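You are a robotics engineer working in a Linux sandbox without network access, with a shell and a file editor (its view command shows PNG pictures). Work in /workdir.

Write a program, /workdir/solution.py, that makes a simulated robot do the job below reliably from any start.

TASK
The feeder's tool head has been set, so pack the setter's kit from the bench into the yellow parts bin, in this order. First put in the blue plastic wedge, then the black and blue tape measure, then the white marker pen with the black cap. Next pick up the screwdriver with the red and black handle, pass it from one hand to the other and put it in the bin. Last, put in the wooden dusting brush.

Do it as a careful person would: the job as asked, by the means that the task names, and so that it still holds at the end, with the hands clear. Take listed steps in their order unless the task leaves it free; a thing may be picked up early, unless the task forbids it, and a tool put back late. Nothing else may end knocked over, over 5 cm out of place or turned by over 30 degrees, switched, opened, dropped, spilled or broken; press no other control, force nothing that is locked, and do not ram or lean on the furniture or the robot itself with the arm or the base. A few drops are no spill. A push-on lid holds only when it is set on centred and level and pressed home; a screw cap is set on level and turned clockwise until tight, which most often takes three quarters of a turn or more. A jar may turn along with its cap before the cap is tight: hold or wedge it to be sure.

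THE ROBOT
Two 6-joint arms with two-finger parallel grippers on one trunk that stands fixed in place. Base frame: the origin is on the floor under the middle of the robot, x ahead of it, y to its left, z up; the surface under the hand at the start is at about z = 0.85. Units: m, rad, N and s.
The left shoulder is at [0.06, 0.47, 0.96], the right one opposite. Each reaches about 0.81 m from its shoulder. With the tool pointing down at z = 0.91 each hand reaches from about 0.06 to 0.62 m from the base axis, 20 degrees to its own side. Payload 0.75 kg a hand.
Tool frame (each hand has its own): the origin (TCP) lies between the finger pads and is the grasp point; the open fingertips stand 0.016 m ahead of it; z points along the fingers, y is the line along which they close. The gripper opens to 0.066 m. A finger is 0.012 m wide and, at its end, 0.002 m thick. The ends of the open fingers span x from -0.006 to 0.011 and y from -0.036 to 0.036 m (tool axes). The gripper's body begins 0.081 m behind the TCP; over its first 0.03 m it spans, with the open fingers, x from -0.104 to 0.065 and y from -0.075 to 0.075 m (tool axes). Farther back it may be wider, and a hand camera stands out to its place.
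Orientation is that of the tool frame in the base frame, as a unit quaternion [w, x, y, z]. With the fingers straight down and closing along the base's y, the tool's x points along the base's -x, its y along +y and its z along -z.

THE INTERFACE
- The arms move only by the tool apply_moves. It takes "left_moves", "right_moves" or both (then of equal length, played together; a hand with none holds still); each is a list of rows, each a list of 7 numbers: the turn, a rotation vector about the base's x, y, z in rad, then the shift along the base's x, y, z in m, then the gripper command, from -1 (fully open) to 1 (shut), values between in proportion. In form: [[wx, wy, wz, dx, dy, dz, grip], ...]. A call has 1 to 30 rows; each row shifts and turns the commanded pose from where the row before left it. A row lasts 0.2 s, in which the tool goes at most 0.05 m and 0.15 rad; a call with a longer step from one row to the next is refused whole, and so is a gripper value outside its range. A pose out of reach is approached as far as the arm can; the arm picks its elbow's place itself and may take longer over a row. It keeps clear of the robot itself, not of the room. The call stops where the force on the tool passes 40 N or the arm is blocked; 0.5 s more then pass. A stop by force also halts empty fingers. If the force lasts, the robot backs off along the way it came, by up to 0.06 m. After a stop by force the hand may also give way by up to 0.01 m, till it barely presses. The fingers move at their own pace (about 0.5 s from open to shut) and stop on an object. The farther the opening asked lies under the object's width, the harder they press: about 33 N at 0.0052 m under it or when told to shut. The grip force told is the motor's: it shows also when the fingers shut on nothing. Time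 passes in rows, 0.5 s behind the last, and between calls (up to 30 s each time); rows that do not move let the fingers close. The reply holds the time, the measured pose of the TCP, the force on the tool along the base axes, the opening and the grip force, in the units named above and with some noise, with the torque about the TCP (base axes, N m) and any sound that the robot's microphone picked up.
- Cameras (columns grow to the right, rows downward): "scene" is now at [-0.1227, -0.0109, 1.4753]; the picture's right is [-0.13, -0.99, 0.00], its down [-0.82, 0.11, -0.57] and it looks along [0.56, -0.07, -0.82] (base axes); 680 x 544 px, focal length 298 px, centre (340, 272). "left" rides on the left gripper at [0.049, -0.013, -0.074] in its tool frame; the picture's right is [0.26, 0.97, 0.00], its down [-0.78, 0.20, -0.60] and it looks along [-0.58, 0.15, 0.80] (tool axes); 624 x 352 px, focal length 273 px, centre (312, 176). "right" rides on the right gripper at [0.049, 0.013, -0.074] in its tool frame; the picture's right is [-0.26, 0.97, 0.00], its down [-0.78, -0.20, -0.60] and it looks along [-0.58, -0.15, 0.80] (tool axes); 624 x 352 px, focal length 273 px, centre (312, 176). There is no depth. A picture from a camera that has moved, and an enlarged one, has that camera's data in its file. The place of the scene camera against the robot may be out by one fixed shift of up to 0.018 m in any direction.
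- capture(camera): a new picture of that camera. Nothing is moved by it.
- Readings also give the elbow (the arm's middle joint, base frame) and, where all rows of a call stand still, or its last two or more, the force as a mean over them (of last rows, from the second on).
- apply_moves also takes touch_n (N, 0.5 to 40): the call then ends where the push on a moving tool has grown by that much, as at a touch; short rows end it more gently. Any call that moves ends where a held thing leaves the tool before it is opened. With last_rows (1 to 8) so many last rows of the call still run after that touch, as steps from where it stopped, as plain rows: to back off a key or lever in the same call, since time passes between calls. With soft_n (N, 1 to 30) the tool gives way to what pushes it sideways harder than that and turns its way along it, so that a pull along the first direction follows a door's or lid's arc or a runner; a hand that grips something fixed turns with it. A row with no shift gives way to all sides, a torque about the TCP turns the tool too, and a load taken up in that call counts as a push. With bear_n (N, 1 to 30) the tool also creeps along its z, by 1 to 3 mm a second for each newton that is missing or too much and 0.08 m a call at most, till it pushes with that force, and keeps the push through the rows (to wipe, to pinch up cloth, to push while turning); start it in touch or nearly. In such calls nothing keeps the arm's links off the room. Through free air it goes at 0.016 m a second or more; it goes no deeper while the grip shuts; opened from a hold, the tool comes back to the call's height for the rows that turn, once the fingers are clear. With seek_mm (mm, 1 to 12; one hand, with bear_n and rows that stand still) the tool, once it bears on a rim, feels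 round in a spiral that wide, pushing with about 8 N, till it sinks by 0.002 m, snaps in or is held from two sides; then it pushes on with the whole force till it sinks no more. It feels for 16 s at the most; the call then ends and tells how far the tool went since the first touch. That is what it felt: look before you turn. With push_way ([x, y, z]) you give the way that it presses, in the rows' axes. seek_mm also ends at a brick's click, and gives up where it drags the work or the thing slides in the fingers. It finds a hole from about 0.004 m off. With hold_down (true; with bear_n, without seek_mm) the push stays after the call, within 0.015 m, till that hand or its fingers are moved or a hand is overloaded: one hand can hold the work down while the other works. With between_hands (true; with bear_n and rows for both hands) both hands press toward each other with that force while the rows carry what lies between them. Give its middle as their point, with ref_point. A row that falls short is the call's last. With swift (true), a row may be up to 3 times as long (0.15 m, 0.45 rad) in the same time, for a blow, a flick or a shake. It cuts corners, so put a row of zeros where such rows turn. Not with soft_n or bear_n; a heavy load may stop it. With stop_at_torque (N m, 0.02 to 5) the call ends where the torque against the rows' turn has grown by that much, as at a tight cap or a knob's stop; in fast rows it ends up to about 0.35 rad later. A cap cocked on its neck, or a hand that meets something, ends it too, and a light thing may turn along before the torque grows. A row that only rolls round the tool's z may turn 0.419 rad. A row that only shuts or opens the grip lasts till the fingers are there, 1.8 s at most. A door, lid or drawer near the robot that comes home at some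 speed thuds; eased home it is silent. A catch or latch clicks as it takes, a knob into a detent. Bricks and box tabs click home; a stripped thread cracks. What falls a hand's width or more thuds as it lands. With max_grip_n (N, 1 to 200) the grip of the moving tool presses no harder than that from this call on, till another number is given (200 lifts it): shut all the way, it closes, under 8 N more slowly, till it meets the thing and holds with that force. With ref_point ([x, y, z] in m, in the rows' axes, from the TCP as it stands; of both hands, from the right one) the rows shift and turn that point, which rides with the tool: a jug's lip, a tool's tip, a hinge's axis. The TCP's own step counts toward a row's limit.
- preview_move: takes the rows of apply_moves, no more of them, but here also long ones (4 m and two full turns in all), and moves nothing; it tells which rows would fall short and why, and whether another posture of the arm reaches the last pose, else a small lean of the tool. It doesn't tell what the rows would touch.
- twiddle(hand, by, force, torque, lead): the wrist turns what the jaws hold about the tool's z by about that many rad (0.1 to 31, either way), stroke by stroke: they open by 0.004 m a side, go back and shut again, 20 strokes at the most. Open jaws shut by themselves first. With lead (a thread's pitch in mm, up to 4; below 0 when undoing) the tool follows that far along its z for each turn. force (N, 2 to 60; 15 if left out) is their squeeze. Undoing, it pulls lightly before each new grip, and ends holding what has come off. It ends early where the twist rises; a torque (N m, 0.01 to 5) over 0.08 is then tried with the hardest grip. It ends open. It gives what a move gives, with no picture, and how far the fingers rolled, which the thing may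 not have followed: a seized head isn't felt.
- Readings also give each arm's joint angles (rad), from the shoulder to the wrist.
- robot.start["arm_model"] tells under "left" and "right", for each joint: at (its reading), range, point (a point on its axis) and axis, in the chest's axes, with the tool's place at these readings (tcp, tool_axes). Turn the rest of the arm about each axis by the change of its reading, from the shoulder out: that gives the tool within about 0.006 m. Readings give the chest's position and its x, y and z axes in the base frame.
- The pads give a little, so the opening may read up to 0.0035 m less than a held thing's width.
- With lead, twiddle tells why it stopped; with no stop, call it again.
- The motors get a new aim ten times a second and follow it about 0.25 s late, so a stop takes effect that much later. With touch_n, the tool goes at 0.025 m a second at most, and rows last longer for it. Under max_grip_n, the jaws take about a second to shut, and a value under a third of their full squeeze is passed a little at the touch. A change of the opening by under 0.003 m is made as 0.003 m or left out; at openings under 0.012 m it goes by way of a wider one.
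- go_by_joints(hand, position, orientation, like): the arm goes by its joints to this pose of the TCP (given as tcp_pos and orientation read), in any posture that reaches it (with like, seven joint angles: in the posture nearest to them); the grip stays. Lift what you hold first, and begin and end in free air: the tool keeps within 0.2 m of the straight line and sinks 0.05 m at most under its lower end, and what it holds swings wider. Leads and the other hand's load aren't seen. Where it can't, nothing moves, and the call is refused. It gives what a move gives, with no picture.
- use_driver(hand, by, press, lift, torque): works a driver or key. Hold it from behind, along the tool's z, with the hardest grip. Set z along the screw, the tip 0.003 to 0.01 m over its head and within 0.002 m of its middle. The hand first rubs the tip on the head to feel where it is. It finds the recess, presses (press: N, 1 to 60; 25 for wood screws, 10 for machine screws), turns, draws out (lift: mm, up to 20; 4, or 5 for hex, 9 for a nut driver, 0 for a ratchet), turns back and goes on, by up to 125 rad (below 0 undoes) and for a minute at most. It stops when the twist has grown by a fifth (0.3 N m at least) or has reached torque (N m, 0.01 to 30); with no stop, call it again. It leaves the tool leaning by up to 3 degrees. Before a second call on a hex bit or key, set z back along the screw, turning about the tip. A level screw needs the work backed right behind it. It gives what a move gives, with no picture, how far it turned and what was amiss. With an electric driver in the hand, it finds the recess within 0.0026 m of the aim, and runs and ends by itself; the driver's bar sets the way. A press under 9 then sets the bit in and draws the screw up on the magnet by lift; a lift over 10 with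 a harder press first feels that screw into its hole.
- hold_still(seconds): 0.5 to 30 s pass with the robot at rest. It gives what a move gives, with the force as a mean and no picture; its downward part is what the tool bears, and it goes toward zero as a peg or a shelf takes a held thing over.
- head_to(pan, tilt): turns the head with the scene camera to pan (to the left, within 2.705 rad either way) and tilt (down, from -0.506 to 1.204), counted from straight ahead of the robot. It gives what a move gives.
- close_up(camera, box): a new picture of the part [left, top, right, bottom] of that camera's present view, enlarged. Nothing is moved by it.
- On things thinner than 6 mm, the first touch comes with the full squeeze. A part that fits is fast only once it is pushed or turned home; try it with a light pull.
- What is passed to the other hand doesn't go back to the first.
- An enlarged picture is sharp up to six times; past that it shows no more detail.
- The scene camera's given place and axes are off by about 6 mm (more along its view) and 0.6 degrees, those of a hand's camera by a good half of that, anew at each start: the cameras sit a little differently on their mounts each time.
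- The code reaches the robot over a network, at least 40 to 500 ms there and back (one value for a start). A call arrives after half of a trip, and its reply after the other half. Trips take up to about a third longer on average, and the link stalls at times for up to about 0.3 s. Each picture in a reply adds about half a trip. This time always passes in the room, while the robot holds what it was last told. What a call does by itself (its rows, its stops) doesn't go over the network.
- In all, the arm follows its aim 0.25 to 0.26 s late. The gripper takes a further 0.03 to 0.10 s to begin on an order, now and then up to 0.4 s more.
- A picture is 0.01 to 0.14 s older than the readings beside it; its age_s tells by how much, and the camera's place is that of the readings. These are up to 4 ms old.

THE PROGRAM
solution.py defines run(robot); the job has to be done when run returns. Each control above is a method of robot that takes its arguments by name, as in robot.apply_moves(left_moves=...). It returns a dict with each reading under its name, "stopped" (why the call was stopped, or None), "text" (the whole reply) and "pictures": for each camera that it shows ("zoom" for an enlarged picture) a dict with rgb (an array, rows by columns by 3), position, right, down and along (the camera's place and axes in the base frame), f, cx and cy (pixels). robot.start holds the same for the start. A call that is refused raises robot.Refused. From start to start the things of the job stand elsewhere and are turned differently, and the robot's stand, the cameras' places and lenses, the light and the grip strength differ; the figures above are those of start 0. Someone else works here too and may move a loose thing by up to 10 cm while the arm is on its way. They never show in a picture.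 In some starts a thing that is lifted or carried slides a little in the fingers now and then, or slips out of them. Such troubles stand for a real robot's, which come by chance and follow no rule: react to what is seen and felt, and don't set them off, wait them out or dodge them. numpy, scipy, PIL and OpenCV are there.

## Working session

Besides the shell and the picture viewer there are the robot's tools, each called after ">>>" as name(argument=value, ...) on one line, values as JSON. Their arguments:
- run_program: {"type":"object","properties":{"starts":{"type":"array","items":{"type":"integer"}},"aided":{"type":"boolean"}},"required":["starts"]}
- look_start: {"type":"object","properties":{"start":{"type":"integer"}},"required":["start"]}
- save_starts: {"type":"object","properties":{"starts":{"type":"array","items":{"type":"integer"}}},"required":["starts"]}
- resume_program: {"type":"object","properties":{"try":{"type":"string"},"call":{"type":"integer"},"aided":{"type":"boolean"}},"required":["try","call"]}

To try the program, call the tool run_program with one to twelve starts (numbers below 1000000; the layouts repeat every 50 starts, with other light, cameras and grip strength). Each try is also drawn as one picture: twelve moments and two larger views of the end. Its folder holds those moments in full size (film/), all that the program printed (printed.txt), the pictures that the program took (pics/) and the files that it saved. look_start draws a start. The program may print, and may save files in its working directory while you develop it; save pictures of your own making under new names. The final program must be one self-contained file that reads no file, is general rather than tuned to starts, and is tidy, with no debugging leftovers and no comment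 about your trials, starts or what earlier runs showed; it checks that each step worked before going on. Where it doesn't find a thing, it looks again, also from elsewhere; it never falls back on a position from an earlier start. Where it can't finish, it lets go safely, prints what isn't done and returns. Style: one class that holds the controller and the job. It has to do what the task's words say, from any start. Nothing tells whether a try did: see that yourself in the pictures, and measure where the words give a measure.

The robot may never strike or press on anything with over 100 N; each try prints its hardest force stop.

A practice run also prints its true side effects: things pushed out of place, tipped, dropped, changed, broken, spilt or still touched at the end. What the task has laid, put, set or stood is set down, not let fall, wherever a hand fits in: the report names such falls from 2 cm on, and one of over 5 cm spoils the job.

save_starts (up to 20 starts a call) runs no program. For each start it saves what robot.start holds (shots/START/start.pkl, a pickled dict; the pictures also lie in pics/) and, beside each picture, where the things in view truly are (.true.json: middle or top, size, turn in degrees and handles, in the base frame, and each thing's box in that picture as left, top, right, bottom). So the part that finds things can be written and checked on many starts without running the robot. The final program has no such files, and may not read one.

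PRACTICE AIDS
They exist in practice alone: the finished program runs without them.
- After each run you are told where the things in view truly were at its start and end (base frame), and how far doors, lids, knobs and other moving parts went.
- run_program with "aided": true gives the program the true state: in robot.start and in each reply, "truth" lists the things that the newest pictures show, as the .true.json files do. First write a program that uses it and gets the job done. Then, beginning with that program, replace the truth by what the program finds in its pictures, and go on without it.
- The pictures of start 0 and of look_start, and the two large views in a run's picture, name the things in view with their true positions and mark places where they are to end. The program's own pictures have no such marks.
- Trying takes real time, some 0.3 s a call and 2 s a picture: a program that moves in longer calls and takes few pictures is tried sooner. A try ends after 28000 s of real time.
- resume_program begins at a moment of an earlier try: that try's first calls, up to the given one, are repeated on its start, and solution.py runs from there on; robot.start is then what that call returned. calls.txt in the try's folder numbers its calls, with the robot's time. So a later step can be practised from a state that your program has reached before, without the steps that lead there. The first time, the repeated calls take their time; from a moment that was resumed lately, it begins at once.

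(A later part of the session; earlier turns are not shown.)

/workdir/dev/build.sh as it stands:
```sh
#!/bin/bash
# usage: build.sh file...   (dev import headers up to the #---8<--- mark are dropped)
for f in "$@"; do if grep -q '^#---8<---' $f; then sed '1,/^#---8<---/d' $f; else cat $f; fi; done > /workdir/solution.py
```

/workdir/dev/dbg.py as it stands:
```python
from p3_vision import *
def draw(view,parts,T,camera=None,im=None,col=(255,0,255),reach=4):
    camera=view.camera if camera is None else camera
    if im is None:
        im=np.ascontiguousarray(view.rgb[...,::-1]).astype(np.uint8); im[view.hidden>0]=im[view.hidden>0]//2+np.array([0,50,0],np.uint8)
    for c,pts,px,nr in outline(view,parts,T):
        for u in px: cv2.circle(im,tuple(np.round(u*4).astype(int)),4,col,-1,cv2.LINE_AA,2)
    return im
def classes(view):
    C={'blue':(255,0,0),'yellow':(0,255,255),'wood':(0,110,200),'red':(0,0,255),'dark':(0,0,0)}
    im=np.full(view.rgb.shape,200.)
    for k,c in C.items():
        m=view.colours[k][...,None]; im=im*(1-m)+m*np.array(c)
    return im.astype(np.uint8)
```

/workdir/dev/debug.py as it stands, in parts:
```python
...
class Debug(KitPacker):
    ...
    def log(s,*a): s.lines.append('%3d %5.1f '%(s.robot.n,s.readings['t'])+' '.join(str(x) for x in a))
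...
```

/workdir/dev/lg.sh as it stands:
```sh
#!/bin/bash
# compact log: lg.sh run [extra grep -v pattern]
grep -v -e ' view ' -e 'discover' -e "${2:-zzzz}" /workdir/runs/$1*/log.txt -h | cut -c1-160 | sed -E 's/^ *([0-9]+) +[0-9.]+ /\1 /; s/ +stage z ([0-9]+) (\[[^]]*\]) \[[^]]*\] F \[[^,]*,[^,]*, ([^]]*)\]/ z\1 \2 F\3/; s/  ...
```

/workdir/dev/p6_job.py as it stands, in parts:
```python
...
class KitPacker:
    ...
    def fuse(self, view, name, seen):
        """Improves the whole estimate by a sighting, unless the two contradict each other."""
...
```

```bash
cd /workdir; cat > dev/ev.sh <<'EOF'
#!/bin/bash
# events only
/workdir/dev/lg.sh $1 'fuse.*chi[0-9] \|fuse.*chi[12][0-9] \|stage\|grip .* [1-9][0-9] ->\|ease [a-z]* \[ *-\?[0-3] \+-\?[0-3] \+-\?[0-3]\]\|errors\|hold [a-z]* q\(1\|0.[6-9]\).*moved \[ *-\?[0-2] \+-\?[0-2] \+-\?[0-2]\]\|grip [a-z]* 0 \|PLAN hold'"${2:+\\|$2}" | cut -c1-${3:-120}
EOF
chmod +x dev/ev.sh; dev/ev.sh 017_start5
```

```text
6 SURVEY wedge brush screwdriver marker tape
8 PICK wedge
8 PLAN grasp left wedge c25 True [43] [21.8 -0.2] [3 18] [89.7 -14. 2.3]
35 PLAN place left c22 fall 17 [4 17] [89.7 -13.5 2.3] z 903 tilt 8.1
39 PLAN place left c22 fall 17 [3 19] [89.3 -13.7 2.4] z 903 tilt 8.0
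55 ease left [1 0 6] [-0.6 -1.6 -0.4] F [13.7, -14.3, 21.4]
58 RELEASE wedge lowest 10 middle 26 balance 30
70 INSPECT wedge True before [-2 -8 0] -0 sl0 after [-3 -1 -8] 0 sl10 true [0.51, 0.044, 0.865] 0
70 PICK tape
70 PLAN grasp right tape c49 True [-1] [2.6 0.4] [5 -55] [-181.3 33.5 12.4]
98 hold tape q0.82 moved [3 1 -6] [-0.6 -5. 0.7] gap 31.7 ERR [4 -5 -5] yaw -0 slope 5/0
98 PLAN place right c54 fall 20 [0 -37] [-183.2 24.3 11.7] z 911 tilt 33.9
101 PLAN place right c54 fall 20 [-1 -32] [-183.1 22.8 11.8] z 910 tilt 32.9
117 ease right [2 1 14] [0.9 -0.9 -0.2] F [-20.0, -19.0, 9.0]
120 RELEASE tape lowest 22 middle 35 balance 35
131 INSPECT tape True before [-3 0 3] 2 sl2 after [-94 53 22] -78 sl-9 true [0.557, 0.013, 0.89] 9
131 PICK marker
131 PLAN grasp left marker c31 True [32] [24.6 -0.1] [0 -48] [164.1 -22.4 43.1]
148 PLAN place left c30 fall 25 [-6 -27] [141.8 -23.8 27.5] z 910 tilt 25.0
151 PLAN place left c30 fall 25 [-7 -27] [141.3 -23.9 27.4] z 910 tilt 24.9
165 ease left [2 -4 23] [-1.8 -2.1 -0.5] F [-12.6, 11.4, 7.9]
167 hold marker q0.00 moved [-2 0 0] [-0. 1.1 0.1] gap 16.8 ERR [-3 1 25] yaw -24 slope 23/24
170 hold marker q0.00 moved [-2 0 0] [-0. 1.1 0.1] gap 16.6 ERR [-3 0 24] yaw -37 slope 17/22
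170 PLAN place left c43 fall 36 [-1 26] [-189.1 -36.4 19.7] z 928 tilt 20.0
172 hold marker q0.16 moved [-2 0 0] [-0. 1.3 0.1] gap 16.6 ERR [-2 -1 24] yaw -32 slope 40/6
173 PLAN place left c38 fall 33 [-1 27] [-188.3 -33.1 17. ] z 924 tilt 16.6
191 hold marker q0.00 moved [-2 0 0] [-0. 1.1 0.1] gap 16.6 ERR [-2 -1 25] yaw -12 slope 33/28
192 RELEASE marker lowest 0 middle 33 balance 33
204 INSPECT marker True before [-32 10 11] -1 sl2 after [-4 -4 5] -1 sl2 true [0.53, 0.026, 0.867] 161
204 PICK screwdriver
204 PLAN grasp right screwdriver c35 True [-15] [-0. 0.] [] []
204 PLAN grasp left screwdriver c494 False [-13] [44. 25.8] [] []
225 hold screwdriver q0.75 moved [-3 -1 4] [0.1 -1.3 -0.8] gap 26.1 ERR [-7 2 5] yaw -0 slope -2/3
226 PLAN pass c37 [0.361 -0.189 0.936] [55.6 -17.3 67.6 220.3] giver at -21 taker at -61
245 offer q0.80 [-3 -4 -6] [-1.4 0.6 1. ]
249 PLAN place left c26 fall 23 [-24 12] [114.7 22.4 10.5] z 920 tilt 37.8
252 PLAN place left c26 fall 23 [-23 11] [114.6 22.1 10.7] z 919 tilt 37.2
266 ease left [1 -4 26] [-2.3 -2.2 -0.6] F [0.0, -3.1, 11.4]
271 PLAN place left c77 fall 47 [2 5] [121.5 29.1 1.4] z 949 tilt 57.3
272 PLAN SETDOWN left left [0.32 0.192 0.872]
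280 RELEASE screwdriver lowest -3 middle -5 balance -1
283 PICK screwdriver
283 PLAN grasp left screwdriver c41 True [-40] [7.8 -1.1] [0 26] [126.3 28.6 7.1]
301 PLAN place left c33 fall 28 [-18 13] [115.3 24.2 10.3] z 915 tilt 29.6
304 PLAN place left c32 fall 27 [-19 14] [114.9 23.8 10.3] z 915 tilt 29.1
319 ease left [2 -3 27] [-2. -2.4 -0.4] F [-18.8, 18.8, 6.8]
321 hold screwdriver q0.29 moved [0 0 0] [0. 0.1 -0.1] gap 29.9 ERR [5 -6 -4] yaw 2 slope -26/139
324 PLAN place left c61 fall 43 [7 26] [122.1 33.5 5.9] z 935 tilt 36.4
325 PLAN SETDOWN left left [0.328 0.17 0.868]
333 RELEASE screwdriver lowest -2 middle -4 balance -1
336 PICK screwdriver
336 PLAN grasp left screwdriver c47 True [-49] [4.8 -0.2] [-6 32] [130.1 30.2 13.9]
354 PLAN place left c36 fall 31 [-8 10] [102.1 26.3 13.7] z 925 tilt 29.7
356 hold screwdriver q0.64 moved [1 -1 -4] [0. 0.3 0.2] gap 30.7 ERR [2 -7 -6] yaw -0 slope -47/130
357 PLAN place left c37 fall 33 [-9 10] [103.7 27.7 16.2] z 925 tilt 32.4
373 ease left [2 -1 20] [-1.5 -1.6 -0.1] F [-17.0, 16.4, 7.3]
378 PLAN place left c50 fall 39 [-4 32] [130.8 31.2 10.8] z 933 tilt 33.6
381 PLAN place left c50 fall 39 [-3 32] [129.8 31.2 10.2] z 933 tilt 33.6
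400 hold screwdriver q0.18 moved [-1 0 1] [0. 0.6 0. ] gap 30.7 ERR [3 -5 -6] yaw 2 slope -31/140
401 RELEASE screwdriver lowest 0 middle 39 balance 57
412 INSPECT screwdriver True before [-3 -7 9] -3 sl-15 after [-5 -3 67] -2 sl31 true [0.495, 0.041, 0.875] 152
412 PICK brush
412 PLAN grasp left brush c86 True [9] [30.3 -0.8] [-33 -20] [85.5 -5.7 16. ]
430 hold brush q0.82 moved [4 0 -2] [0.2 -0.9 0.1] gap 35.1 ERR [4 -5 -2] yaw -1 slope -1/1
430 PLAN place left c68 fall 44 [-19 -37] [101.4 -0.1 14.6] z 938 tilt 32.4
431 PLAN SETDOWN left right [0.335 -0.083 0.89 ]
433 hold brush q0.78 moved [4 0 -2] [0.1 -0.4 0. ] gap 35.1 ERR [11 -5 -10] yaw -1 slope 0/1
440 RELEASE brush lowest -2 middle -2 balance -2
443 PICK brush
443 PLAN grasp right brush c37 True [-19] [8.6 0.2] [0 -44] [181.6 36.9 7.1]
443 PLAN grasp left brush c52 True [-16] [21.8 0.6] [-13 -35] [107.3 12.5 12.3]
462 PLAN place right c35 fall 33 [0 -42] [177.6 36.8 4.8] z 934 tilt 46.0
466 PLAN place right c35 fall 33 [0 -45] [180.6 36.7 7. ] z 934 tilt 46.3
476 ease right [1 2 42] [3. -2.5 -1. ] F [-17.2, -12.3, 5.4]
481 PLAN place right c149 fall 72 [-13 -11] [124.3 28.1 -17.6] z 973 tilt 46.4
482 PLAN SETDOWN right left [0.324 -0.075 0.89 ]
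490 RELEASE brush lowest -3 middle 1 balance 1
493 PICK brush
493 PLAN grasp right brush c88 True [-40] [-11.7 2.6] [-22 6] [117. 48.7 -6.8]
493 PLAN grasp left brush c115 True [-9] [-18.6 1.1] [-38 -28] [-88.6 -10.1 -24.1]
511 PLAN place right c55 fall 39 [-7 -42] [-146.6 43.3 27. ] z 955 tilt 39.8
514 PLAN place right c55 fall 39 [-6 -40] [-148.6 43.3 26.8] z 955 tilt 39.8
528 ease right [1 4 36] [2.7 -3.1 0. ] F [-18.6, -15.3, 2.6]
533 PLAN place right c136 fall 66 [-35 1] [101.5 51.6 -8. ] z 986 tilt 46.4
535 hold brush q0.99 moved [4 0 2] [-0.1 -2.8 0.2] gap 35.1 ERR [4 -2 -5] yaw 0 slope -63/68
536 PLAN place right c103 fall 56 [-33 9] [106.3 60.1 -3.6] z 982 tilt 51.7
555 ease right [1 1 -6] [0. 0.4 -0.3] F [1.4, 2.2, 5.3]
558 RELEASE brush lowest 15 middle 56 balance 56
569 INSPECT brush True before [-4 -6 51] -10 sl34 after [-1 -5 -5] 4 sl-5 true [0.509, 0.009, 0.911] 39
```

```bash
cd /workdir; cat > dev/vi.sh <<'EOF'
#!/bin/bash
# list the views: call:index+camera
grep -h -e ' view ' -e RELEASE /workdir/runs/$1/log.txt | awk '{if($3=="view") printf "%s:%s%s ", $1,$4,substr($5,1,1); else printf "\n[%s] ",$4}'; echo
EOF
chmod +x dev/vi.sh; dev/vi.sh 017_start5 | head -4 | cut -c1-400
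```

```text
6:0s 7:1s 8:2s 11:3l 14:4l 17:5l 20:6s 21:7l 23:8l 35:9l 38:10l 39:11s 57:12l 58:13s 
[wedge] 65:14l 68:15l 70:16s 73:17r 76:18r 79:19r 82:20s 83:21r 85:22r 98:23r 100:24r 101:25s 119:26r 120:27s 
[tape] 126:28r 129:29r 131:30s 134:31s 135:32l 137:33l 148:34l 150:35l 151:36s 167:37l 168:38s 170:39l 172:40l 173:41s 191:42l 192:43s 
[marker] 199:44l 202:45l 204:46s 207:47s 208:48r 210:49r 225:50r 228:51s 229:52r 234:53l 249:54l 251:55l 252:56s 268:57l 269:58s 271:59l 272:60s 274:61l 
```

```bash
cd /workdir/dev; python3 sv.py 017_start5 12,14,16,26,28,30,35,37,42,44,45,46 3 420
```

```text
(no output)
```

View /workdir/tmp/a.png

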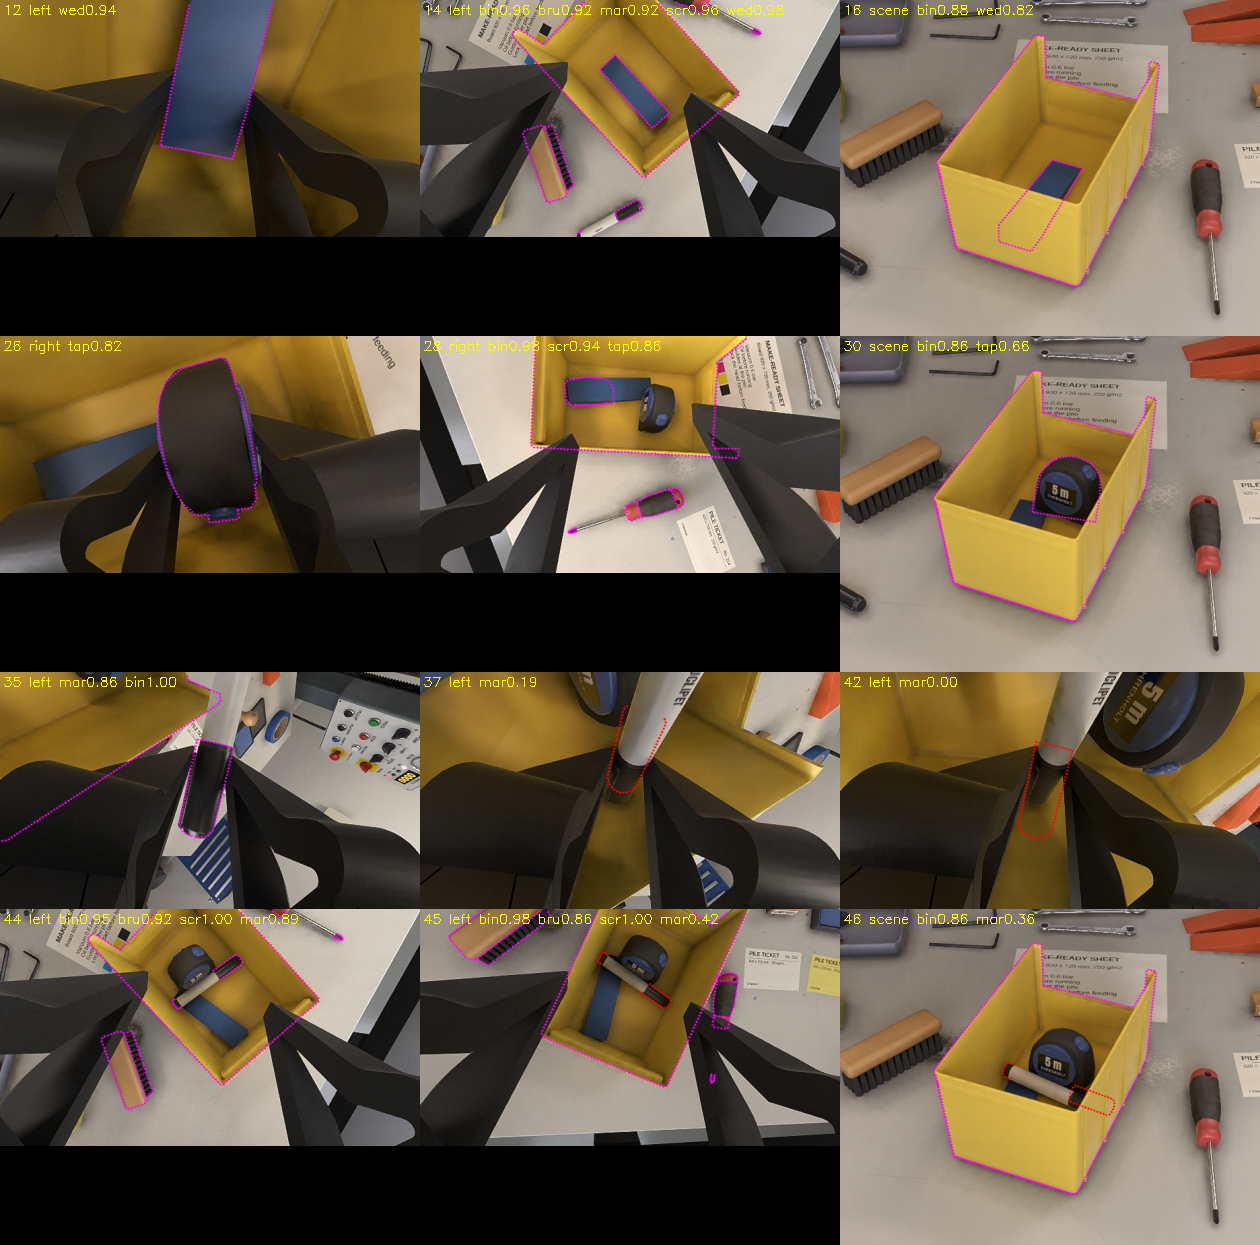

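```bash
cd /workdir; for s in 7 9; do echo == $s; dev/ev.sh 017_start$s 'PLAN place\|offer' 105; done
```

```text
== 7
6 SURVEY wedge brush screwdriver marker tape
8 PICK wedge
8 PLAN grasp left wedge c23 True [49] [13.7 -0. ] [-4 -31] [-90. -13.9 -0. ]
21 PICK wedge
21 PLAN grasp left wedge c23 True [45] [14.4 -0.1] [10 -31] [-91. -14.3 0. ]
58 RELEASE wedge lowest 2 middle 20 balance 24
69 INSPECT wedge True before [6 7 0] 0 sl0 after [3 6 -8] 1 sl10 true [0.442, 0.078, 0.865] 0
69 PICK tape
69 PLAN grasp right tape c46 True [-2] [-18.8 -0.3] [-20 -56] [-152. 14.3 -36.1]
78 fuse bin q0.68 sh0.83 chi36 REJECT err [5 4] -0.0
85 fuse tape q0.66 sh1.00 chi1184 REJECT err [5 3] 2.0
85 PICK tape
85 PLAN grasp right tape c47 True [0] [-11.8 -0.1] [-18 -56] [-149.7 8.5 -37.1]
123 hold tape q0.57 moved [0 0 0] [-0.1 -0.4 0.1] gap 31.7 ERR [1 5 -2] yaw 1 slope -12/36
124 RELEASE tape lowest 18 middle 25 balance 25
135 INSPECT tape True before [-19 4 18] -22 sl-8 after [-38 -35 15] 30 sl-10 true [0.439, 0.092, 0.88] 72
135 PICK marker
135 PLAN grasp left marker c18 True [-29] [7.7 0. ] [3 -26] [-143.4 2.8 10. ]
174 ease left [2 -2 7] [-1. -0.9 -0.1] F [13.7, -12.6, 19.9]
176 hold marker q0.00 moved [0 0 0] [0. 0.6 0.3] gap 15.4 ERR [11 7 17] yaw 7 slope -5/43
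177 RELEASE marker lowest 19 middle 24 balance 24
188 INSPECT marker True before [-8 16 -18] -2 sl0 after [31 -7 -15] -42 sl17 true [0.464, 0.046, 0.897] 3
188 PICK screwdriver
188 PLAN grasp right screwdriver c32 True [-63] [0. -0.] [] []
207 PLAN pass c21 [0.367 -0.168 0.929] [49.1 3. 69.7 220.6] giver at -64 taker at -24
247 ease left [2 0 10] [-0.9 -0.9 -0.1] F [9.6, -9.8, 14.1]
249 hold screwdriver q0.06 moved [-1 0 0] [-0. 0.2 0.1] gap 25.0 ERR [1 1 3] yaw 1 slope -26/124
250 RELEASE screwdriver lowest 9 middle 38 balance 53
261 INSPECT screwdriver True before [-31 -52 6] -29 sl-20 after [3 0 -20] 2 sl-6 true [0.482, 0.127, 0.88
261 PICK brush
261 PLAN grasp left brush c29 True [17] [14.9 -0. ] [-9 -28] [48.2 -21. -1.3]
294 ease left [2 -1 19] [-1.7 -1.7 0.2] F [-4.8, 4.7, 9.3]
300 PLAN SETDOWN left left [0.359 0.246 0.889]
308 RELEASE brush lowest -3 middle -3 balance -3
311 PICK brush
311 PLAN grasp left brush c66 True [12] [37.3 -0.3] [3 39] [-130.5 -21.5 -0.8]
311 PLAN grasp right brush c85 True [-40] [-45.8 -15. ] [7 45] [57.1 40.8 57.3]
348 ease left [3 0 5] [-1. -1.1 0.2] F [14.0, -10.3, 17.1]
350 hold brush q0.67 moved [13 0 0] [-0.5 -24.1 -0.1] gap 34.9 ERR [14 -7 4] yaw 0 slope 8/3
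353 hold brush q0.67 moved [-5 0 -6] [0.1 -10.1 0.2] gap 34.9 ERR [6 -6 -1] yaw 0 slope 17/22
354 PLAN SETDOWN left right [0.298 -0.048 0.886]
357 hold brush q0.97 moved [-4 0 0] [-0.1 0.3 0. ] gap 34.9 ERR [-5 4 -2] yaw -0 slope -1/4
363 RELEASE brush lowest -2 middle -1 balance -1
366 PICK brush
366 PLAN grasp right brush c82 True [37] [7. -0.3] [2 -34] [-136.5 -13.6 -31.5]
366 PLAN grasp left brush c55 True [7] [27.7 -0.2] [34 31] [-83.5 -22.5 22.9]
406 hold brush q0.68 moved [3 0 -7] [-0.1 -23.7 -0.2] gap 33.6 ERR [2 -2 3] yaw 0 slope 3/8
407 RELEASE brush lowest 32 middle 37 balance 37
419 INSPECT brush True before [-7 -6 -3] -7 sl25 after [3 5 2] -0 sl-32 true [0.447, 0.1, 0.909] 16
== 9
6 SURVEY wedge brush screwdriver marker tape
8 PICK wedge
8 PLAN grasp left wedge c53 True [35] [-12.4 0.7] [8 23] [-172.6 -31.5 -1.6]
34 hold wedge q0.99 moved [-1 0 -3] [-0.2 0. 0.7] gap 37.0 ERR [-8 -11 -3] yaw 0 slope -0/1
35 PLAN SETDOWN left right [0.305 0.027 0.867]
42 RELEASE wedge lowest -3 middle 2 balance 3
45 PICK wedge
45 PLAN grasp left wedge c55 True [34] [-12.7 0.9] [7 23] [187.6 -31.9 -1. ]
45 PLAN grasp right wedge c24 True [53] [14.2 -0.2] [-10 16] [90.5 -13.5 0. ]
93 RELEASE wedge lowest 0 middle 17 balance 21
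105 INSPECT wedge True before [0 1 0] 0 sl0 after [0 0 -8] -0 sl10 true [0.497, -0.064, 0.865] 0
105 PICK tape
105 PLAN grasp right tape c16 True [0] [4.8 -0.6] [-27 -71] [7.9 0.7 -31.8]
111 PICK tape
111 PLAN grasp right tape c16 True [0] [-5.9 -0.3] [-28 -71] [187.8 -0.1 31.9]
150 hold tape q0.72 moved [3 0 -1] [-0.1 -12.7 0.4] gap 31.9 ERR [1 -2 1] yaw -5 slope 10/34
151 RELEASE tape lowest -4 middle 3 balance 3
162 INSPECT tape True before [33 11 14] -5 sl0 after [-99 12 36] 85 sl10 true [0.556, -0.088, 0.874] 82
162 PICK marker
162 PLAN grasp left marker c55 True [-35] [4.3 0. ] [7 -15] [-6.8 37.6 -19.4]
181 PLAN SETDOWN left right [0.305 0.036 0.867]
189 RELEASE marker lowest -3 middle -4 balance -4
192 PICK marker
192 PLAN grasp left marker c54 True [-31] [6.1 0. ] [6 -11] [6.3 37.8 -11.1]
192 PLAN grasp right marker c24 True [-33] [-6.6 -0.5] [-1 -41] [-155.7 14.9 19.1]
202 PICK marker
202 PLAN grasp left marker c63 True [-40] [-19.9 0. ] [8 -48] [-36.5 40.2 -52.7]
202 PLAN grasp right marker c25 True [-30] [-11.5 0.2] [1 -40] [-154.5 16.9 20.4]
221 hold marker q0.00 moved [0 0 0] [0. 0. 0.] gap 15.7 ERR [1 -1 0] yaw -2 slope 0/0
242 hold marker q0.00 moved [1 0 0] [-0. 0.8 -0.1] gap 16.0 ERR [4 -1 21] yaw 16 slope -17/27
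243 RELEASE marker lowest -2 middle 16 balance 16
244 text: right hand out of reach, approached as far as the arm can: row 1 (row 1: the arm is stretched; 
255 fuse bin q0.86 sh1.00 chi31 REJECT err [6 4] -0.1
255 INSPECT marker True before [-1 -34 4] -37 sl-3 after [4 1 0] 2 sl0 true [0.549, -0.033, 0.863] 179
255 PICK screwdriver
255 PLAN grasp right screwdriver c93 True [-15] [-0.1 -0. ] [] []
276 PLAN pass c15 [0.36 0.185 0.92 ] [-179. -0.8 -56.4 97. ] giver at -15 taker at -75
322 RELEASE screwdriver lowest -1 middle 47 balance 69
334 INSPECT screwdriver True before [17 -10 37] 11 sl-34 after [1 3 48] -2 sl-38 true [0.508, -0.044, 0.8
334 PICK brush
334 PLAN grasp left brush c101 True [-22] [6.1 -1.9] [-3 -50] [-10.8 45.6 -19.1]
352 PLAN SETDOWN left right [0.32 0.037 0.889]
362 RELEASE brush lowest -3 middle 0 balance 0
365 PICK brush
365 PLAN grasp left brush c105 True [19] [-7.8 -6. ] [-1 -51] [-187.5 -42.2 19.2]
365 PLAN grasp right brush c32 True [21] [-15.2 1.9] [4 -41] [-59.1 -9.3 2.4]
407 ease right [1 0 5] [-0.6 -3.1 -0.5] F [21.7, 20.7, 17.8]
410 RELEASE brush lowest 28 middle 37 balance 37
421 INSPECT brush True before [-2 3 8] -0 sl-28 after [36 -6 -23] 4 sl13 true [0.548, -0.067, 0.913] 8
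```

```bash
cd /workdir; for s in 13 4 6; do echo == $s; dev/ev.sh 017_start$s 'PLAN place\|offer\|PLAN grasp\|PICK' 105; done
```

```text
== 13
6 SURVEY wedge brush screwdriver marker tape
35 PLAN SETDOWN left right [0.317 -0.019 0.87 ]
43 RELEASE wedge lowest -1 middle -1 balance -1
93 RELEASE wedge lowest -1 middle 18 balance 22
104 INSPECT wedge True before [1 -4 0] -1 sl0 after [0 -3 -8] -1 sl10 true [0.499, -0.108, 0.865] 0
113 fuse tape q0.63 sh1.00 chi508 REJECT err [0 -5] 2.0
133 hold tape q0.54 moved [0 1 -5] [-0. 1. 0.3] gap 31.6 ERR [-1 0 -6] yaw -1 slope 1/1
135 hold tape q0.69 moved [1 0 -3] [-0.1 -2.4 -0.2] gap 31.6 ERR [-1 -4 -8] yaw -1 slope -27/27
151 ease right [0 2 7] [0.7 -0.6 -0. ] F [13.0, 13.7, 18.6]
154 RELEASE tape lowest 14 middle 25 balance 25
165 INSPECT tape True before [8 -1 5] 4 sl-21 after [70 54 -1] 83 sl-10 true [0.441, -0.138, 0.899] 30
182 hold marker q0.77 moved [2 0 4] [0. -2.7 0.4] gap 18.7 ERR [1 1 4] yaw -0 slope -2/2
183 PLAN SETDOWN left right [0.347 0.03 0.873]
185 hold marker q0.83 moved [0 0 -6] [0.1 2.8 0.1] gap 18.7 ERR [0 -2 -2] yaw -1 slope 4/9
194 RELEASE marker lowest 0 middle 2 balance 2
227 ease right [2 1 58] [3.6 -4.2 -1. ] F [-7.8, -6.8, 9.3]
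229 hold marker q0.53 moved [0 1 1] [-0.1 0. 0.2] gap 15.6 ERR [3 -1 2] yaw -0 slope -8/11
253 hold marker q0.18 moved [0 0 0] [-0.1 0.9 -0.1] gap 15.6 ERR [3 -2 2] yaw -1 slope -14/32
254 RELEASE marker lowest 0 middle 15 balance 15
265 INSPECT marker True before [-8 6 45] -9 sl23 after [5 -3 0] -1 sl0 true [0.53, -0.133, 0.863] 18
285 hold screwdriver q0.88 moved [-4 0 4] [-0. -3.5 -0.7] gap 25.8 ERR [-6 0 4] yaw 1 slope 0/1
286 PLAN pass c9 [0.363 0.153 0.92 ] [130.1 2. -61.4 121.9] giver at -19 taker at -68
310 hold screwdriver q0.41 moved [1 1 0] [-0.1 0.5 0.4] gap 32.6 ERR [-7 1 -2] yaw -1 slope -4/60
312 hold screwdriver q0.57 moved [0 0 1] [0. -1.1 -0. ] gap 32.6 ERR [-3 2 1] yaw 2 slope -67/113
333 RELEASE screwdriver lowest 2 middle 54 balance 76
345 INSPECT screwdriver True before [-5 6 48] -7 sl-38 after [1 -7 70] -3 sl-3 true [0.495, -0.05, 0.874]
363 PLAN SETDOWN left right [0.342 -0.001 0.89 ]
371 RELEASE brush lowest -3 middle -3 balance -3
413 hold brush q0.56 moved [0 0 0] [-0.2 -1.3 -0.5] gap 35.0 ERR [6 -2 -2] yaw 1 slope 34/35
414 fuse bin q0.85 sh0.72 chi346 REJECT err [17 17] -2.2
414 RELEASE brush lowest 2 middle 33 balance 33
425 INSPECT brush True before [3 -9 98] -2 sl-14 after [1 -7 98] -0 sl13 true [0.453, -0.101, 0.877] 0
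== 4
6 SURVEY wedge brush screwdriver marker tape
55 RELEASE wedge lowest 1 middle 19 balance 24
67 INSPECT wedge True before [-4 -9 0] 4 sl0 after [-7 -5 -8] -0 sl10 true [0.395, 0.012, 0.865] 0
80 fuse tape q0.64 sh0.96 chi847 REJECT err [-5 -4] -1.0
98 hold tape q0.56 moved [1 0 -1] [0. 0.6 0.1] gap 31.6 ERR [2 7 1] yaw -2 slope -1/0
117 hold tape q0.56 moved [0 0 0] [-0. -0.2 0. ] gap 31.6 ERR [8 4 -3] yaw -2 slope -1/24
118 RELEASE tape lowest 1 middle 2 balance 2
129 INSPECT tape True before [-22 -4 1] 0 sl0 after [-12 -3 1] 2 sl0 true [0.517, 0.023, 0.887] 1
167 hold marker q0.00 moved [1 0 0] [0. 0.6 0. ] gap 15.7 ERR [-7 -2 3] yaw -1 slope -7/15
168 RELEASE marker lowest -1 middle 6 balance 6
180 INSPECT marker True before [-17 6 5] 3 sl-3 after [-5 -3 32] -2 sl31 true [0.451, -0.016, 0.864] 93
199 PLAN pass c17 [0.346 -0.218 0.926] [15.2 0. 61.5 238.1] giver at -17 taker at -60
222 hold screwdriver q0.79 moved [3 1 -1] [0.5 -0.8 -1.6] gap 30.4 ERR [-7 -2 -2] yaw 1 slope -3/62
241 hold screwdriver q0.13 moved [0 0 0] [0. -0.5 0. ] gap 30.4 ERR [-4 1 -3] yaw 3 slope -18/114
242 RELEASE screwdriver lowest 5 middle 21 balance 32
254 INSPECT screwdriver True before [2 0 20] -11 sl-2 after [-6 -5 16] -2 sl9 true [0.415, -0.039, 0.87] 
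271 hold brush q0.96 moved [3 0 -1] [0.1 -0.7 -0.4] gap 35.1 ERR [-4 4 -1] yaw -0 slope -1/1
290 hold brush q0.93 moved [-5 1 1] [0. -0.9 0.2] gap 35.1 ERR [-9 3 0] yaw -0 slope -12/11
291 RELEASE brush lowest 2 middle 15 balance 15
303 INSPECT brush True before [-8 -3 3] -0 sl-11 after [-4 -4 7] 1 sl-9 true [0.39, 0.014, 0.892] 10
== 6
6 SURVEY wedge brush screwdriver marker tape
27 fuse wedge q1.00 sh1.00 chi335 REJECT err [-31 -71] 3.5
63 hold wedge q0.74 moved [-6 0 1] [-0.1 0.8 -0.3] gap 37.0 ERR [-4 1 0] yaw 1 slope 15/14
64 RELEASE wedge lowest -2 middle 16 balance 20
75 INSPECT wedge True before [2 -6 0] 1 sl0 after [0 6 0] -1 sl0 true [0.451, 0.043, 0.865] 0
90 fuse tape q0.63 sh1.00 chi1255 REJECT err [-1 1] 3.3
126 ease right [1 1 6] [0.8 -0.7 0.3] F [12.4, 15.2, 20.1]
128 hold tape q0.61 moved [-7 1 6] [0.2 -5.7 -0.1] gap 31.7 ERR [-7 -4 2] yaw -2 slope -6/9
129 RELEASE tape lowest -2 middle 2 balance 2
141 INSPECT tape True before [-7 6 1] -2 sl0 after [-1 -1 1] -0 sl0 true [0.449, -0.055, 0.887] 1
178 hold marker q0.59 moved [-3 0 0] [-0. 0. 0.] gap 15.6 ERR [-3 0 7] yaw -1 slope -12/5
179 RELEASE marker lowest 4 middle 16 balance 16
190 INSPECT marker True before [19 58 5] 5 sl-3 after [-2 -1 15] -0 sl-3 true [0.448, 0.009, 0.869] 34
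209 PLAN pass c10 [0.36 -0.201 0.926] [23.4 -8.4 68.3 230.1] giver at -14 taker at -60
254 RELEASE screwdriver lowest 1 middle 13 balance 23
265 INSPECT screwdriver True before [3 2 9] 2 sl1 after [1 0 14] 1 sl7 true [0.481, 0.02, 0.875] 138
281 ease left [2 -2 5] [-0.2 -0.3 0. ] F [-3.4, 1.7, -6.6]
304 hold brush q1.00 moved [0 0 -3] [-0.2 3. 0.3] gap 35.0 ERR [-1 1 0] yaw 0 slope -13/23
305 RELEASE brush lowest 17 middle 35 balance 35
316 INSPECT brush True before [-1 9 23] -4 sl-2 after [3 2 23] 0 sl-3 true [0.443, 0.039, 0.898] 20
```

```bash
cd /workdir; ls; ls dev; wc -l dev/p*.py; cat dev/mk.sh; ls runs | tail -30
```

```text
dev
pics
runs
shots
solution.py
start0
tmp
a7.py
build.sh
common.py
data.py
dbg.py
debug.py
e1.py
e2.py
e3.py
e4.py
e5.py
e6.py
e7.py
e8.py
e9.py
ev.sh
fitfinger.py
fitshape.py
lg.sh
lib0.py
mk.sh
mock.py
mont.py
old_p6.py
old_vision.py
p1_geom.py
p2_model.py
p3_vision.py
p4_arm.py
p5_plan.py
p6_job.py
shapes.json
shapes_p.py
sv.py
t_opt.py
t_plan.py
t_sd.py
t_search.py
t_show.py
t_white.py
vi.sh
  108 dev/p1_geom.py
   94 dev/p2_model.py
  264 dev/p3_vision.py
   91 dev/p4_arm.py
  157 dev/p5_plan.py
  797 dev/p6_job.py
 1511 total
#!/bin/bash
cd /workdir/dev; ./build.sh p1_geom.py p2_model.py p3_vision.py p4_arm.py p5_plan.py p6_job.py "$@"; cd ..; python3 -c "import solution"; rm -rf __pycache__
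005_start5
005_start7
005_start8
006_start16
007_start1
007_start4
007_start6
008_start1
009_start1
010_start1
011_start1
012_start1
012_start2
013_start1
014_start1
015_start10
015_start16
016_start0
016_start1
016_start2
016_start3
017_start13
017_start4
017_start5
017_start6
017_start7
017_start9
m1
m13
m9
```

```bash
cd /workdir/dev; cat p1_geom.py p2_model.py
```

```text
import itertools
from types import SimpleNamespace as Record

import cv2
import numpy as np
from scipy.spatial import ConvexHull, cKDTree
from scipy.spatial.transform import Rotation

# ---------------------------------------------------------------- geometry
# Poses are 4 x 4 matrices in the base frame; most helpers also take stacks of them.

BENCH = 0.85
UP = np.array([0.0, 0.0, 1.0])


def pose(shift=(0, 0, 0), turn=(0, 0, 0)):
    """The pose with this origin and this rotation vector."""
    shift, turn = np.broadcast_arrays(np.asarray(shift, float), np.asarray(turn, float))
    T = np.zeros(shift.shape[:-1] + (4, 4))
    T[..., :3, :3] = Rotation.from_rotvec(turn.reshape(-1, 3).copy()).as_matrix().reshape(shift.shape + (3,))
    T[..., :3, 3] = shift
    T[..., 3, 3] = 1
    return T


def about(axis, angle):
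    """A turn about the x (0), y (1) or z (2) axis."""
    T = np.zeros(np.shape(angle) + (4, 4))
    i, j = (axis + 1) % 3, (axis + 2) % 3
    T[..., axis, axis] = T[..., 3, 3] = 1
    T[..., i, i] = T[..., j, j] = np.cos(angle)
    T[..., j, i], T[..., i, j] = np.sin(angle), -np.sin(angle)
    return T


def inverse(T):
    return np.linalg.inv(T)


def apply(T, points):
    return np.asarray(points, float) @ np.swapaxes(T[..., :3, :3], -1, -2) + T[..., None, :3, 3]


def shifted(T, shift):
    """T moved along the base axes."""
    return pose(shift) @ T


def turn_between(A, B):
    """The rotation vector, in base axes, that turns A into B."""
    return Rotation.from_matrix(B[..., :3, :3] @ np.swapaxes(A[..., :3, :3], -1, -2)).as_rotvec()


def distance(A, B):
    return np.linalg.norm((A - B)[..., :3, 3], axis=-1)


def angle_between(A, B):
    return np.linalg.norm(turn_between(A, B), axis=-1)


def heading(T):
    return np.arctan2(T[1, 0], T[0, 0])


def unit(v):
    return v / np.maximum(np.linalg.norm(v, axis=-1, keepdims=True), 1e-12)


def block(xs, ys, zs):
    return np.array(list(itertools.product(xs, ys, zs)), float)


def lathe(*profile):
    """Points of a body of revolution about x, from (x, radius) pairs."""
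    a = np.linspace(0, 2 * np.pi, 20, endpoint=False)
    return np.array([(x, r * np.cos(t), r * np.sin(t)) for x, r in profile for t in a])


def rounded(xs, ys, zs, r):
    """Points of a block whose edges are rounded by r."""
    core = block(*[(lo + r, hi - r) for lo, hi in (xs, ys, zs)])
    ball = unit(np.array([d for d in itertools.product((-1, 0, 1), repeat=3) if any(d)], float))
    middle = core.mean(0)
    return np.array([c + r * d for c in core for d in ball if np.all(d * (c - middle) >= 0)])


def pivot(T, turn):
    """T turned about its own origin by a rotation vector in base axes."""
    turned = pose(turn=turn) @ T
    turned[..., :3, 3] = T[..., :3, 3]
    return turned


def corners(parts):
    return np.vstack([points for _, points in parts])


def cloud(parts, count):
    """So many points, spread evenly over the corners and edges of a shape."""
    share = np.linspace(0, 1, 25)[:, None, None, None]
    faces = np.vstack([points[ConvexHull(points).simplices] for _, points in parts])
    pool = np.unique(np.round(faces + share * (np.roll(faces, 1, 1) - faces), 4).reshape(-1, 3), axis=0)
    chosen, room = [], np.linalg.norm(pool - pool.mean(0), axis=1)
    for _ in range(count):
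        chosen.append(pool[room.argmax()])
        room = np.minimum(room, np.linalg.norm(pool - chosen[-1], axis=1))
    return np.array(chosen)
from p1_geom import *
#---8<---


# ---------------------------------------------------------------- shapes
# A shape is a list of convex parts, each (colour, corner points), about the middle of the thing.

def prism(profile, half_width):
    """An outline in x and z, drawn out along y."""
    return np.array([(x, y, z) for x, z in profile for y in (-half_width, half_width)])


def disc(radius, start=0.0, end=2 * np.pi):
    return [(radius * np.cos(a), radius * np.sin(a)) for a in np.linspace(start, end, 17)]


def bin_shape():
    """The bin: x across, y from its low front to its back; the walls lean out a little."""
    full, low = (-0.0625, 0.0618), (-0.0625, 0.0066)
    across, front, back = (-0.0716, 0.0716), (-0.1166, -0.1136), (0.1139, 0.1169)
    parts = [block(across, back, full), block(across, front, low), block(across, (0.106, 0.1169), (0.042, 0.051)),
             block(across, (-0.1166, 0.1169), (-0.0625, -0.0585))]
    for side in (-1, 1):
        parts.append(np.vstack([block([side * 0.0746], (-0.1136, 0.1139), full),
                                block([side * 0.0716], (-0.1166, 0.1169), full)]))
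        parts.append(block((side * 0.0635, side * 0.0716), front, full))
    for points in parts:
        points[:, :2] *= 1 - 0.2 * (0.0618 - points[:, 2:])
    return [("yellow", points) for points in parts]


def finger_shape(gap, whole=False):
    """The two fingers in the tool frame: their pointed halves, or with the bulging roots as well."""
    parts = [np.vstack([block((-0.0018, 0.0081), (0.0004, 0.0024), [0.016]),
                        block((-0.0211, 0.0198), (0.0055, 0.0255), [-0.04])])]
    if whole:
        parts.append(np.vstack([block((-0.022, 0.022), (0.005, 0.026), (-0.04, -0.066)),
                                block((-0.029, 0.028), (0.005, 0.029), (-0.047, -0.058))]))
    return [("dark", (points + [0, gap / 2, 0]) * [1, side, 1]) for points in parts for side in (-1, 1)]


# The rest of the hand in the tool frame: slide rail, motor, the two camera heads with their arms, wrist.
HAND_BODY = [("dark", block(*sides)) for sides in (
    ((-0.02, 0.02), (-0.075, 0.075), (-0.107, -0.073)), ((-0.06, 0.025), (-0.02, 0.02), (-0.135, -0.1)),
    ((0.04, 0.065), (-0.025, 0.025), (-0.093, -0.068)), ((-0.104, -0.06), (-0.022, 0.022), (-0.135, -0.081)),
    ((-0.03, 0.03), (-0.03, 0.03), (-0.23, -0.135)))]

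SHAPES = {
    "bin": bin_shape(),
    "wedge": [("blue", prism([(-0.07, -0.011), (-0.07, -0.0097), (0.042, 0.0107), (0.07, 0.0107), (0.07, -0.011)],
                             0.0188))],
    "tape": [("case", np.vstack([prism(disc(0.0342 - r, 0, np.pi) + [(r - 0.036, r - 0.0335), (0.037 - r, r - 0.0335)],
                                       0.012 + r) for r in (0, 0.003)])),
             ("case", prism(disc(0.0235), 0.0168)),
             ("case", prism([(0.0165, 0.0305), (0.021, 0.0322), (0.0295, 0.0238), (0.028, 0.019)], 0.0058))],
    "marker": [("dark", lathe((0.0188, 0.0096), (0.0637, 0.0096), (0.0668, 0.008))),
               ("white", lathe((-0.061, 0.0085), (0.0188, 0.0085))),
               ("dark", lathe((-0.068, 0.0078), (-0.067, 0.0087), (-0.061, 0.0087)))],
    "screwdriver": [("red", lathe((-0.1015, 0.007), (-0.0995, 0.0125), (-0.094, 0.0167), (-0.0855, 0.017))),
                    ("dark", lathe((-0.0855, 0.017), (-0.045, 0.0172), (-0.0244, 0.0128))),
                    ("red", lathe((-0.0244, 0.0128), (-0.008, 0.0136), (-0.0035, 0.0122))),
                    ("steel", lathe((-0.0035, 0.003), (0.087, 0.003))),
                    ("dark", lathe((0.087, 0.003), (0.097, 0.003), (0.102, 0.001)))],
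    "brush": [("wood", rounded((-0.065, 0.065), (-0.018, 0.018), (0.0057, 0.023), 0.0055)),
              ("dark", block((-0.0605, 0.0605), (-0.0158, 0.0158), (-0.023, 0.0057)))],
}


# How each thing is held, in its own frame: the span of x and the z at which it may be gripped, the x at which it
# balances, how much a grip away from there counts against it, and the turns about x at which it can lie.
HOLDS = {
    "wedge": Record(span=(0.02, 0.056), level=0.0, balance=0.018, droop=2.5, rests=(0, 90, 180, 270)),
    "tape": Record(span=(-0.003, 0.003), level=0.002, balance=0.0, droop=100, rests=(0, 90, 270)),
    "marker": Record(span=(-0.045, 0.045), level=0.0, balance=0.0, droop=3, rests=(0,)),
    "screwdriver": Record(span=(-0.068, -0.014), level=-0.002, balance=-0.035, droop=6, rests=(0,)),
    "brush": Record(span=(-0.04, 0.04), level=0.009, balance=0.0, droop=6, rests=(0, 90, 180, 270)),
}
CLOUDS = {name: cloud(parts, 110) for name, parts in SHAPES.items()}
FINGER_CLOUD, BODY_CLOUD = cloud(finger_shape(0.02, whole=True)[::2], 70), cloud(HAND_BODY, 260)


def hand_cloud(gap):
    finger = FINGER_CLOUD - [0, gap / 2 - 0.01, 0]
    return np.vstack([finger, finger * [1, -1, 1], BODY_CLOUD])


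def resting_poses(name):
    """The ways in which a thing can lie on the bench at the origin, the usual one first."""
    poses = []
    for degrees in HOLDS[name].rests if name in HOLDS else (0,):
        slope = {("screwdriver", 0): 0.056, ("wedge", 180): -0.18}.get((name, degrees), 0.0)
        T = about(1, slope) @ about(0, np.radians(degrees))
        poses.append(shifted(T, UP * (BENCH - apply(T, corners(SHAPES[name]))[:, 2].min())))
    return poses
```

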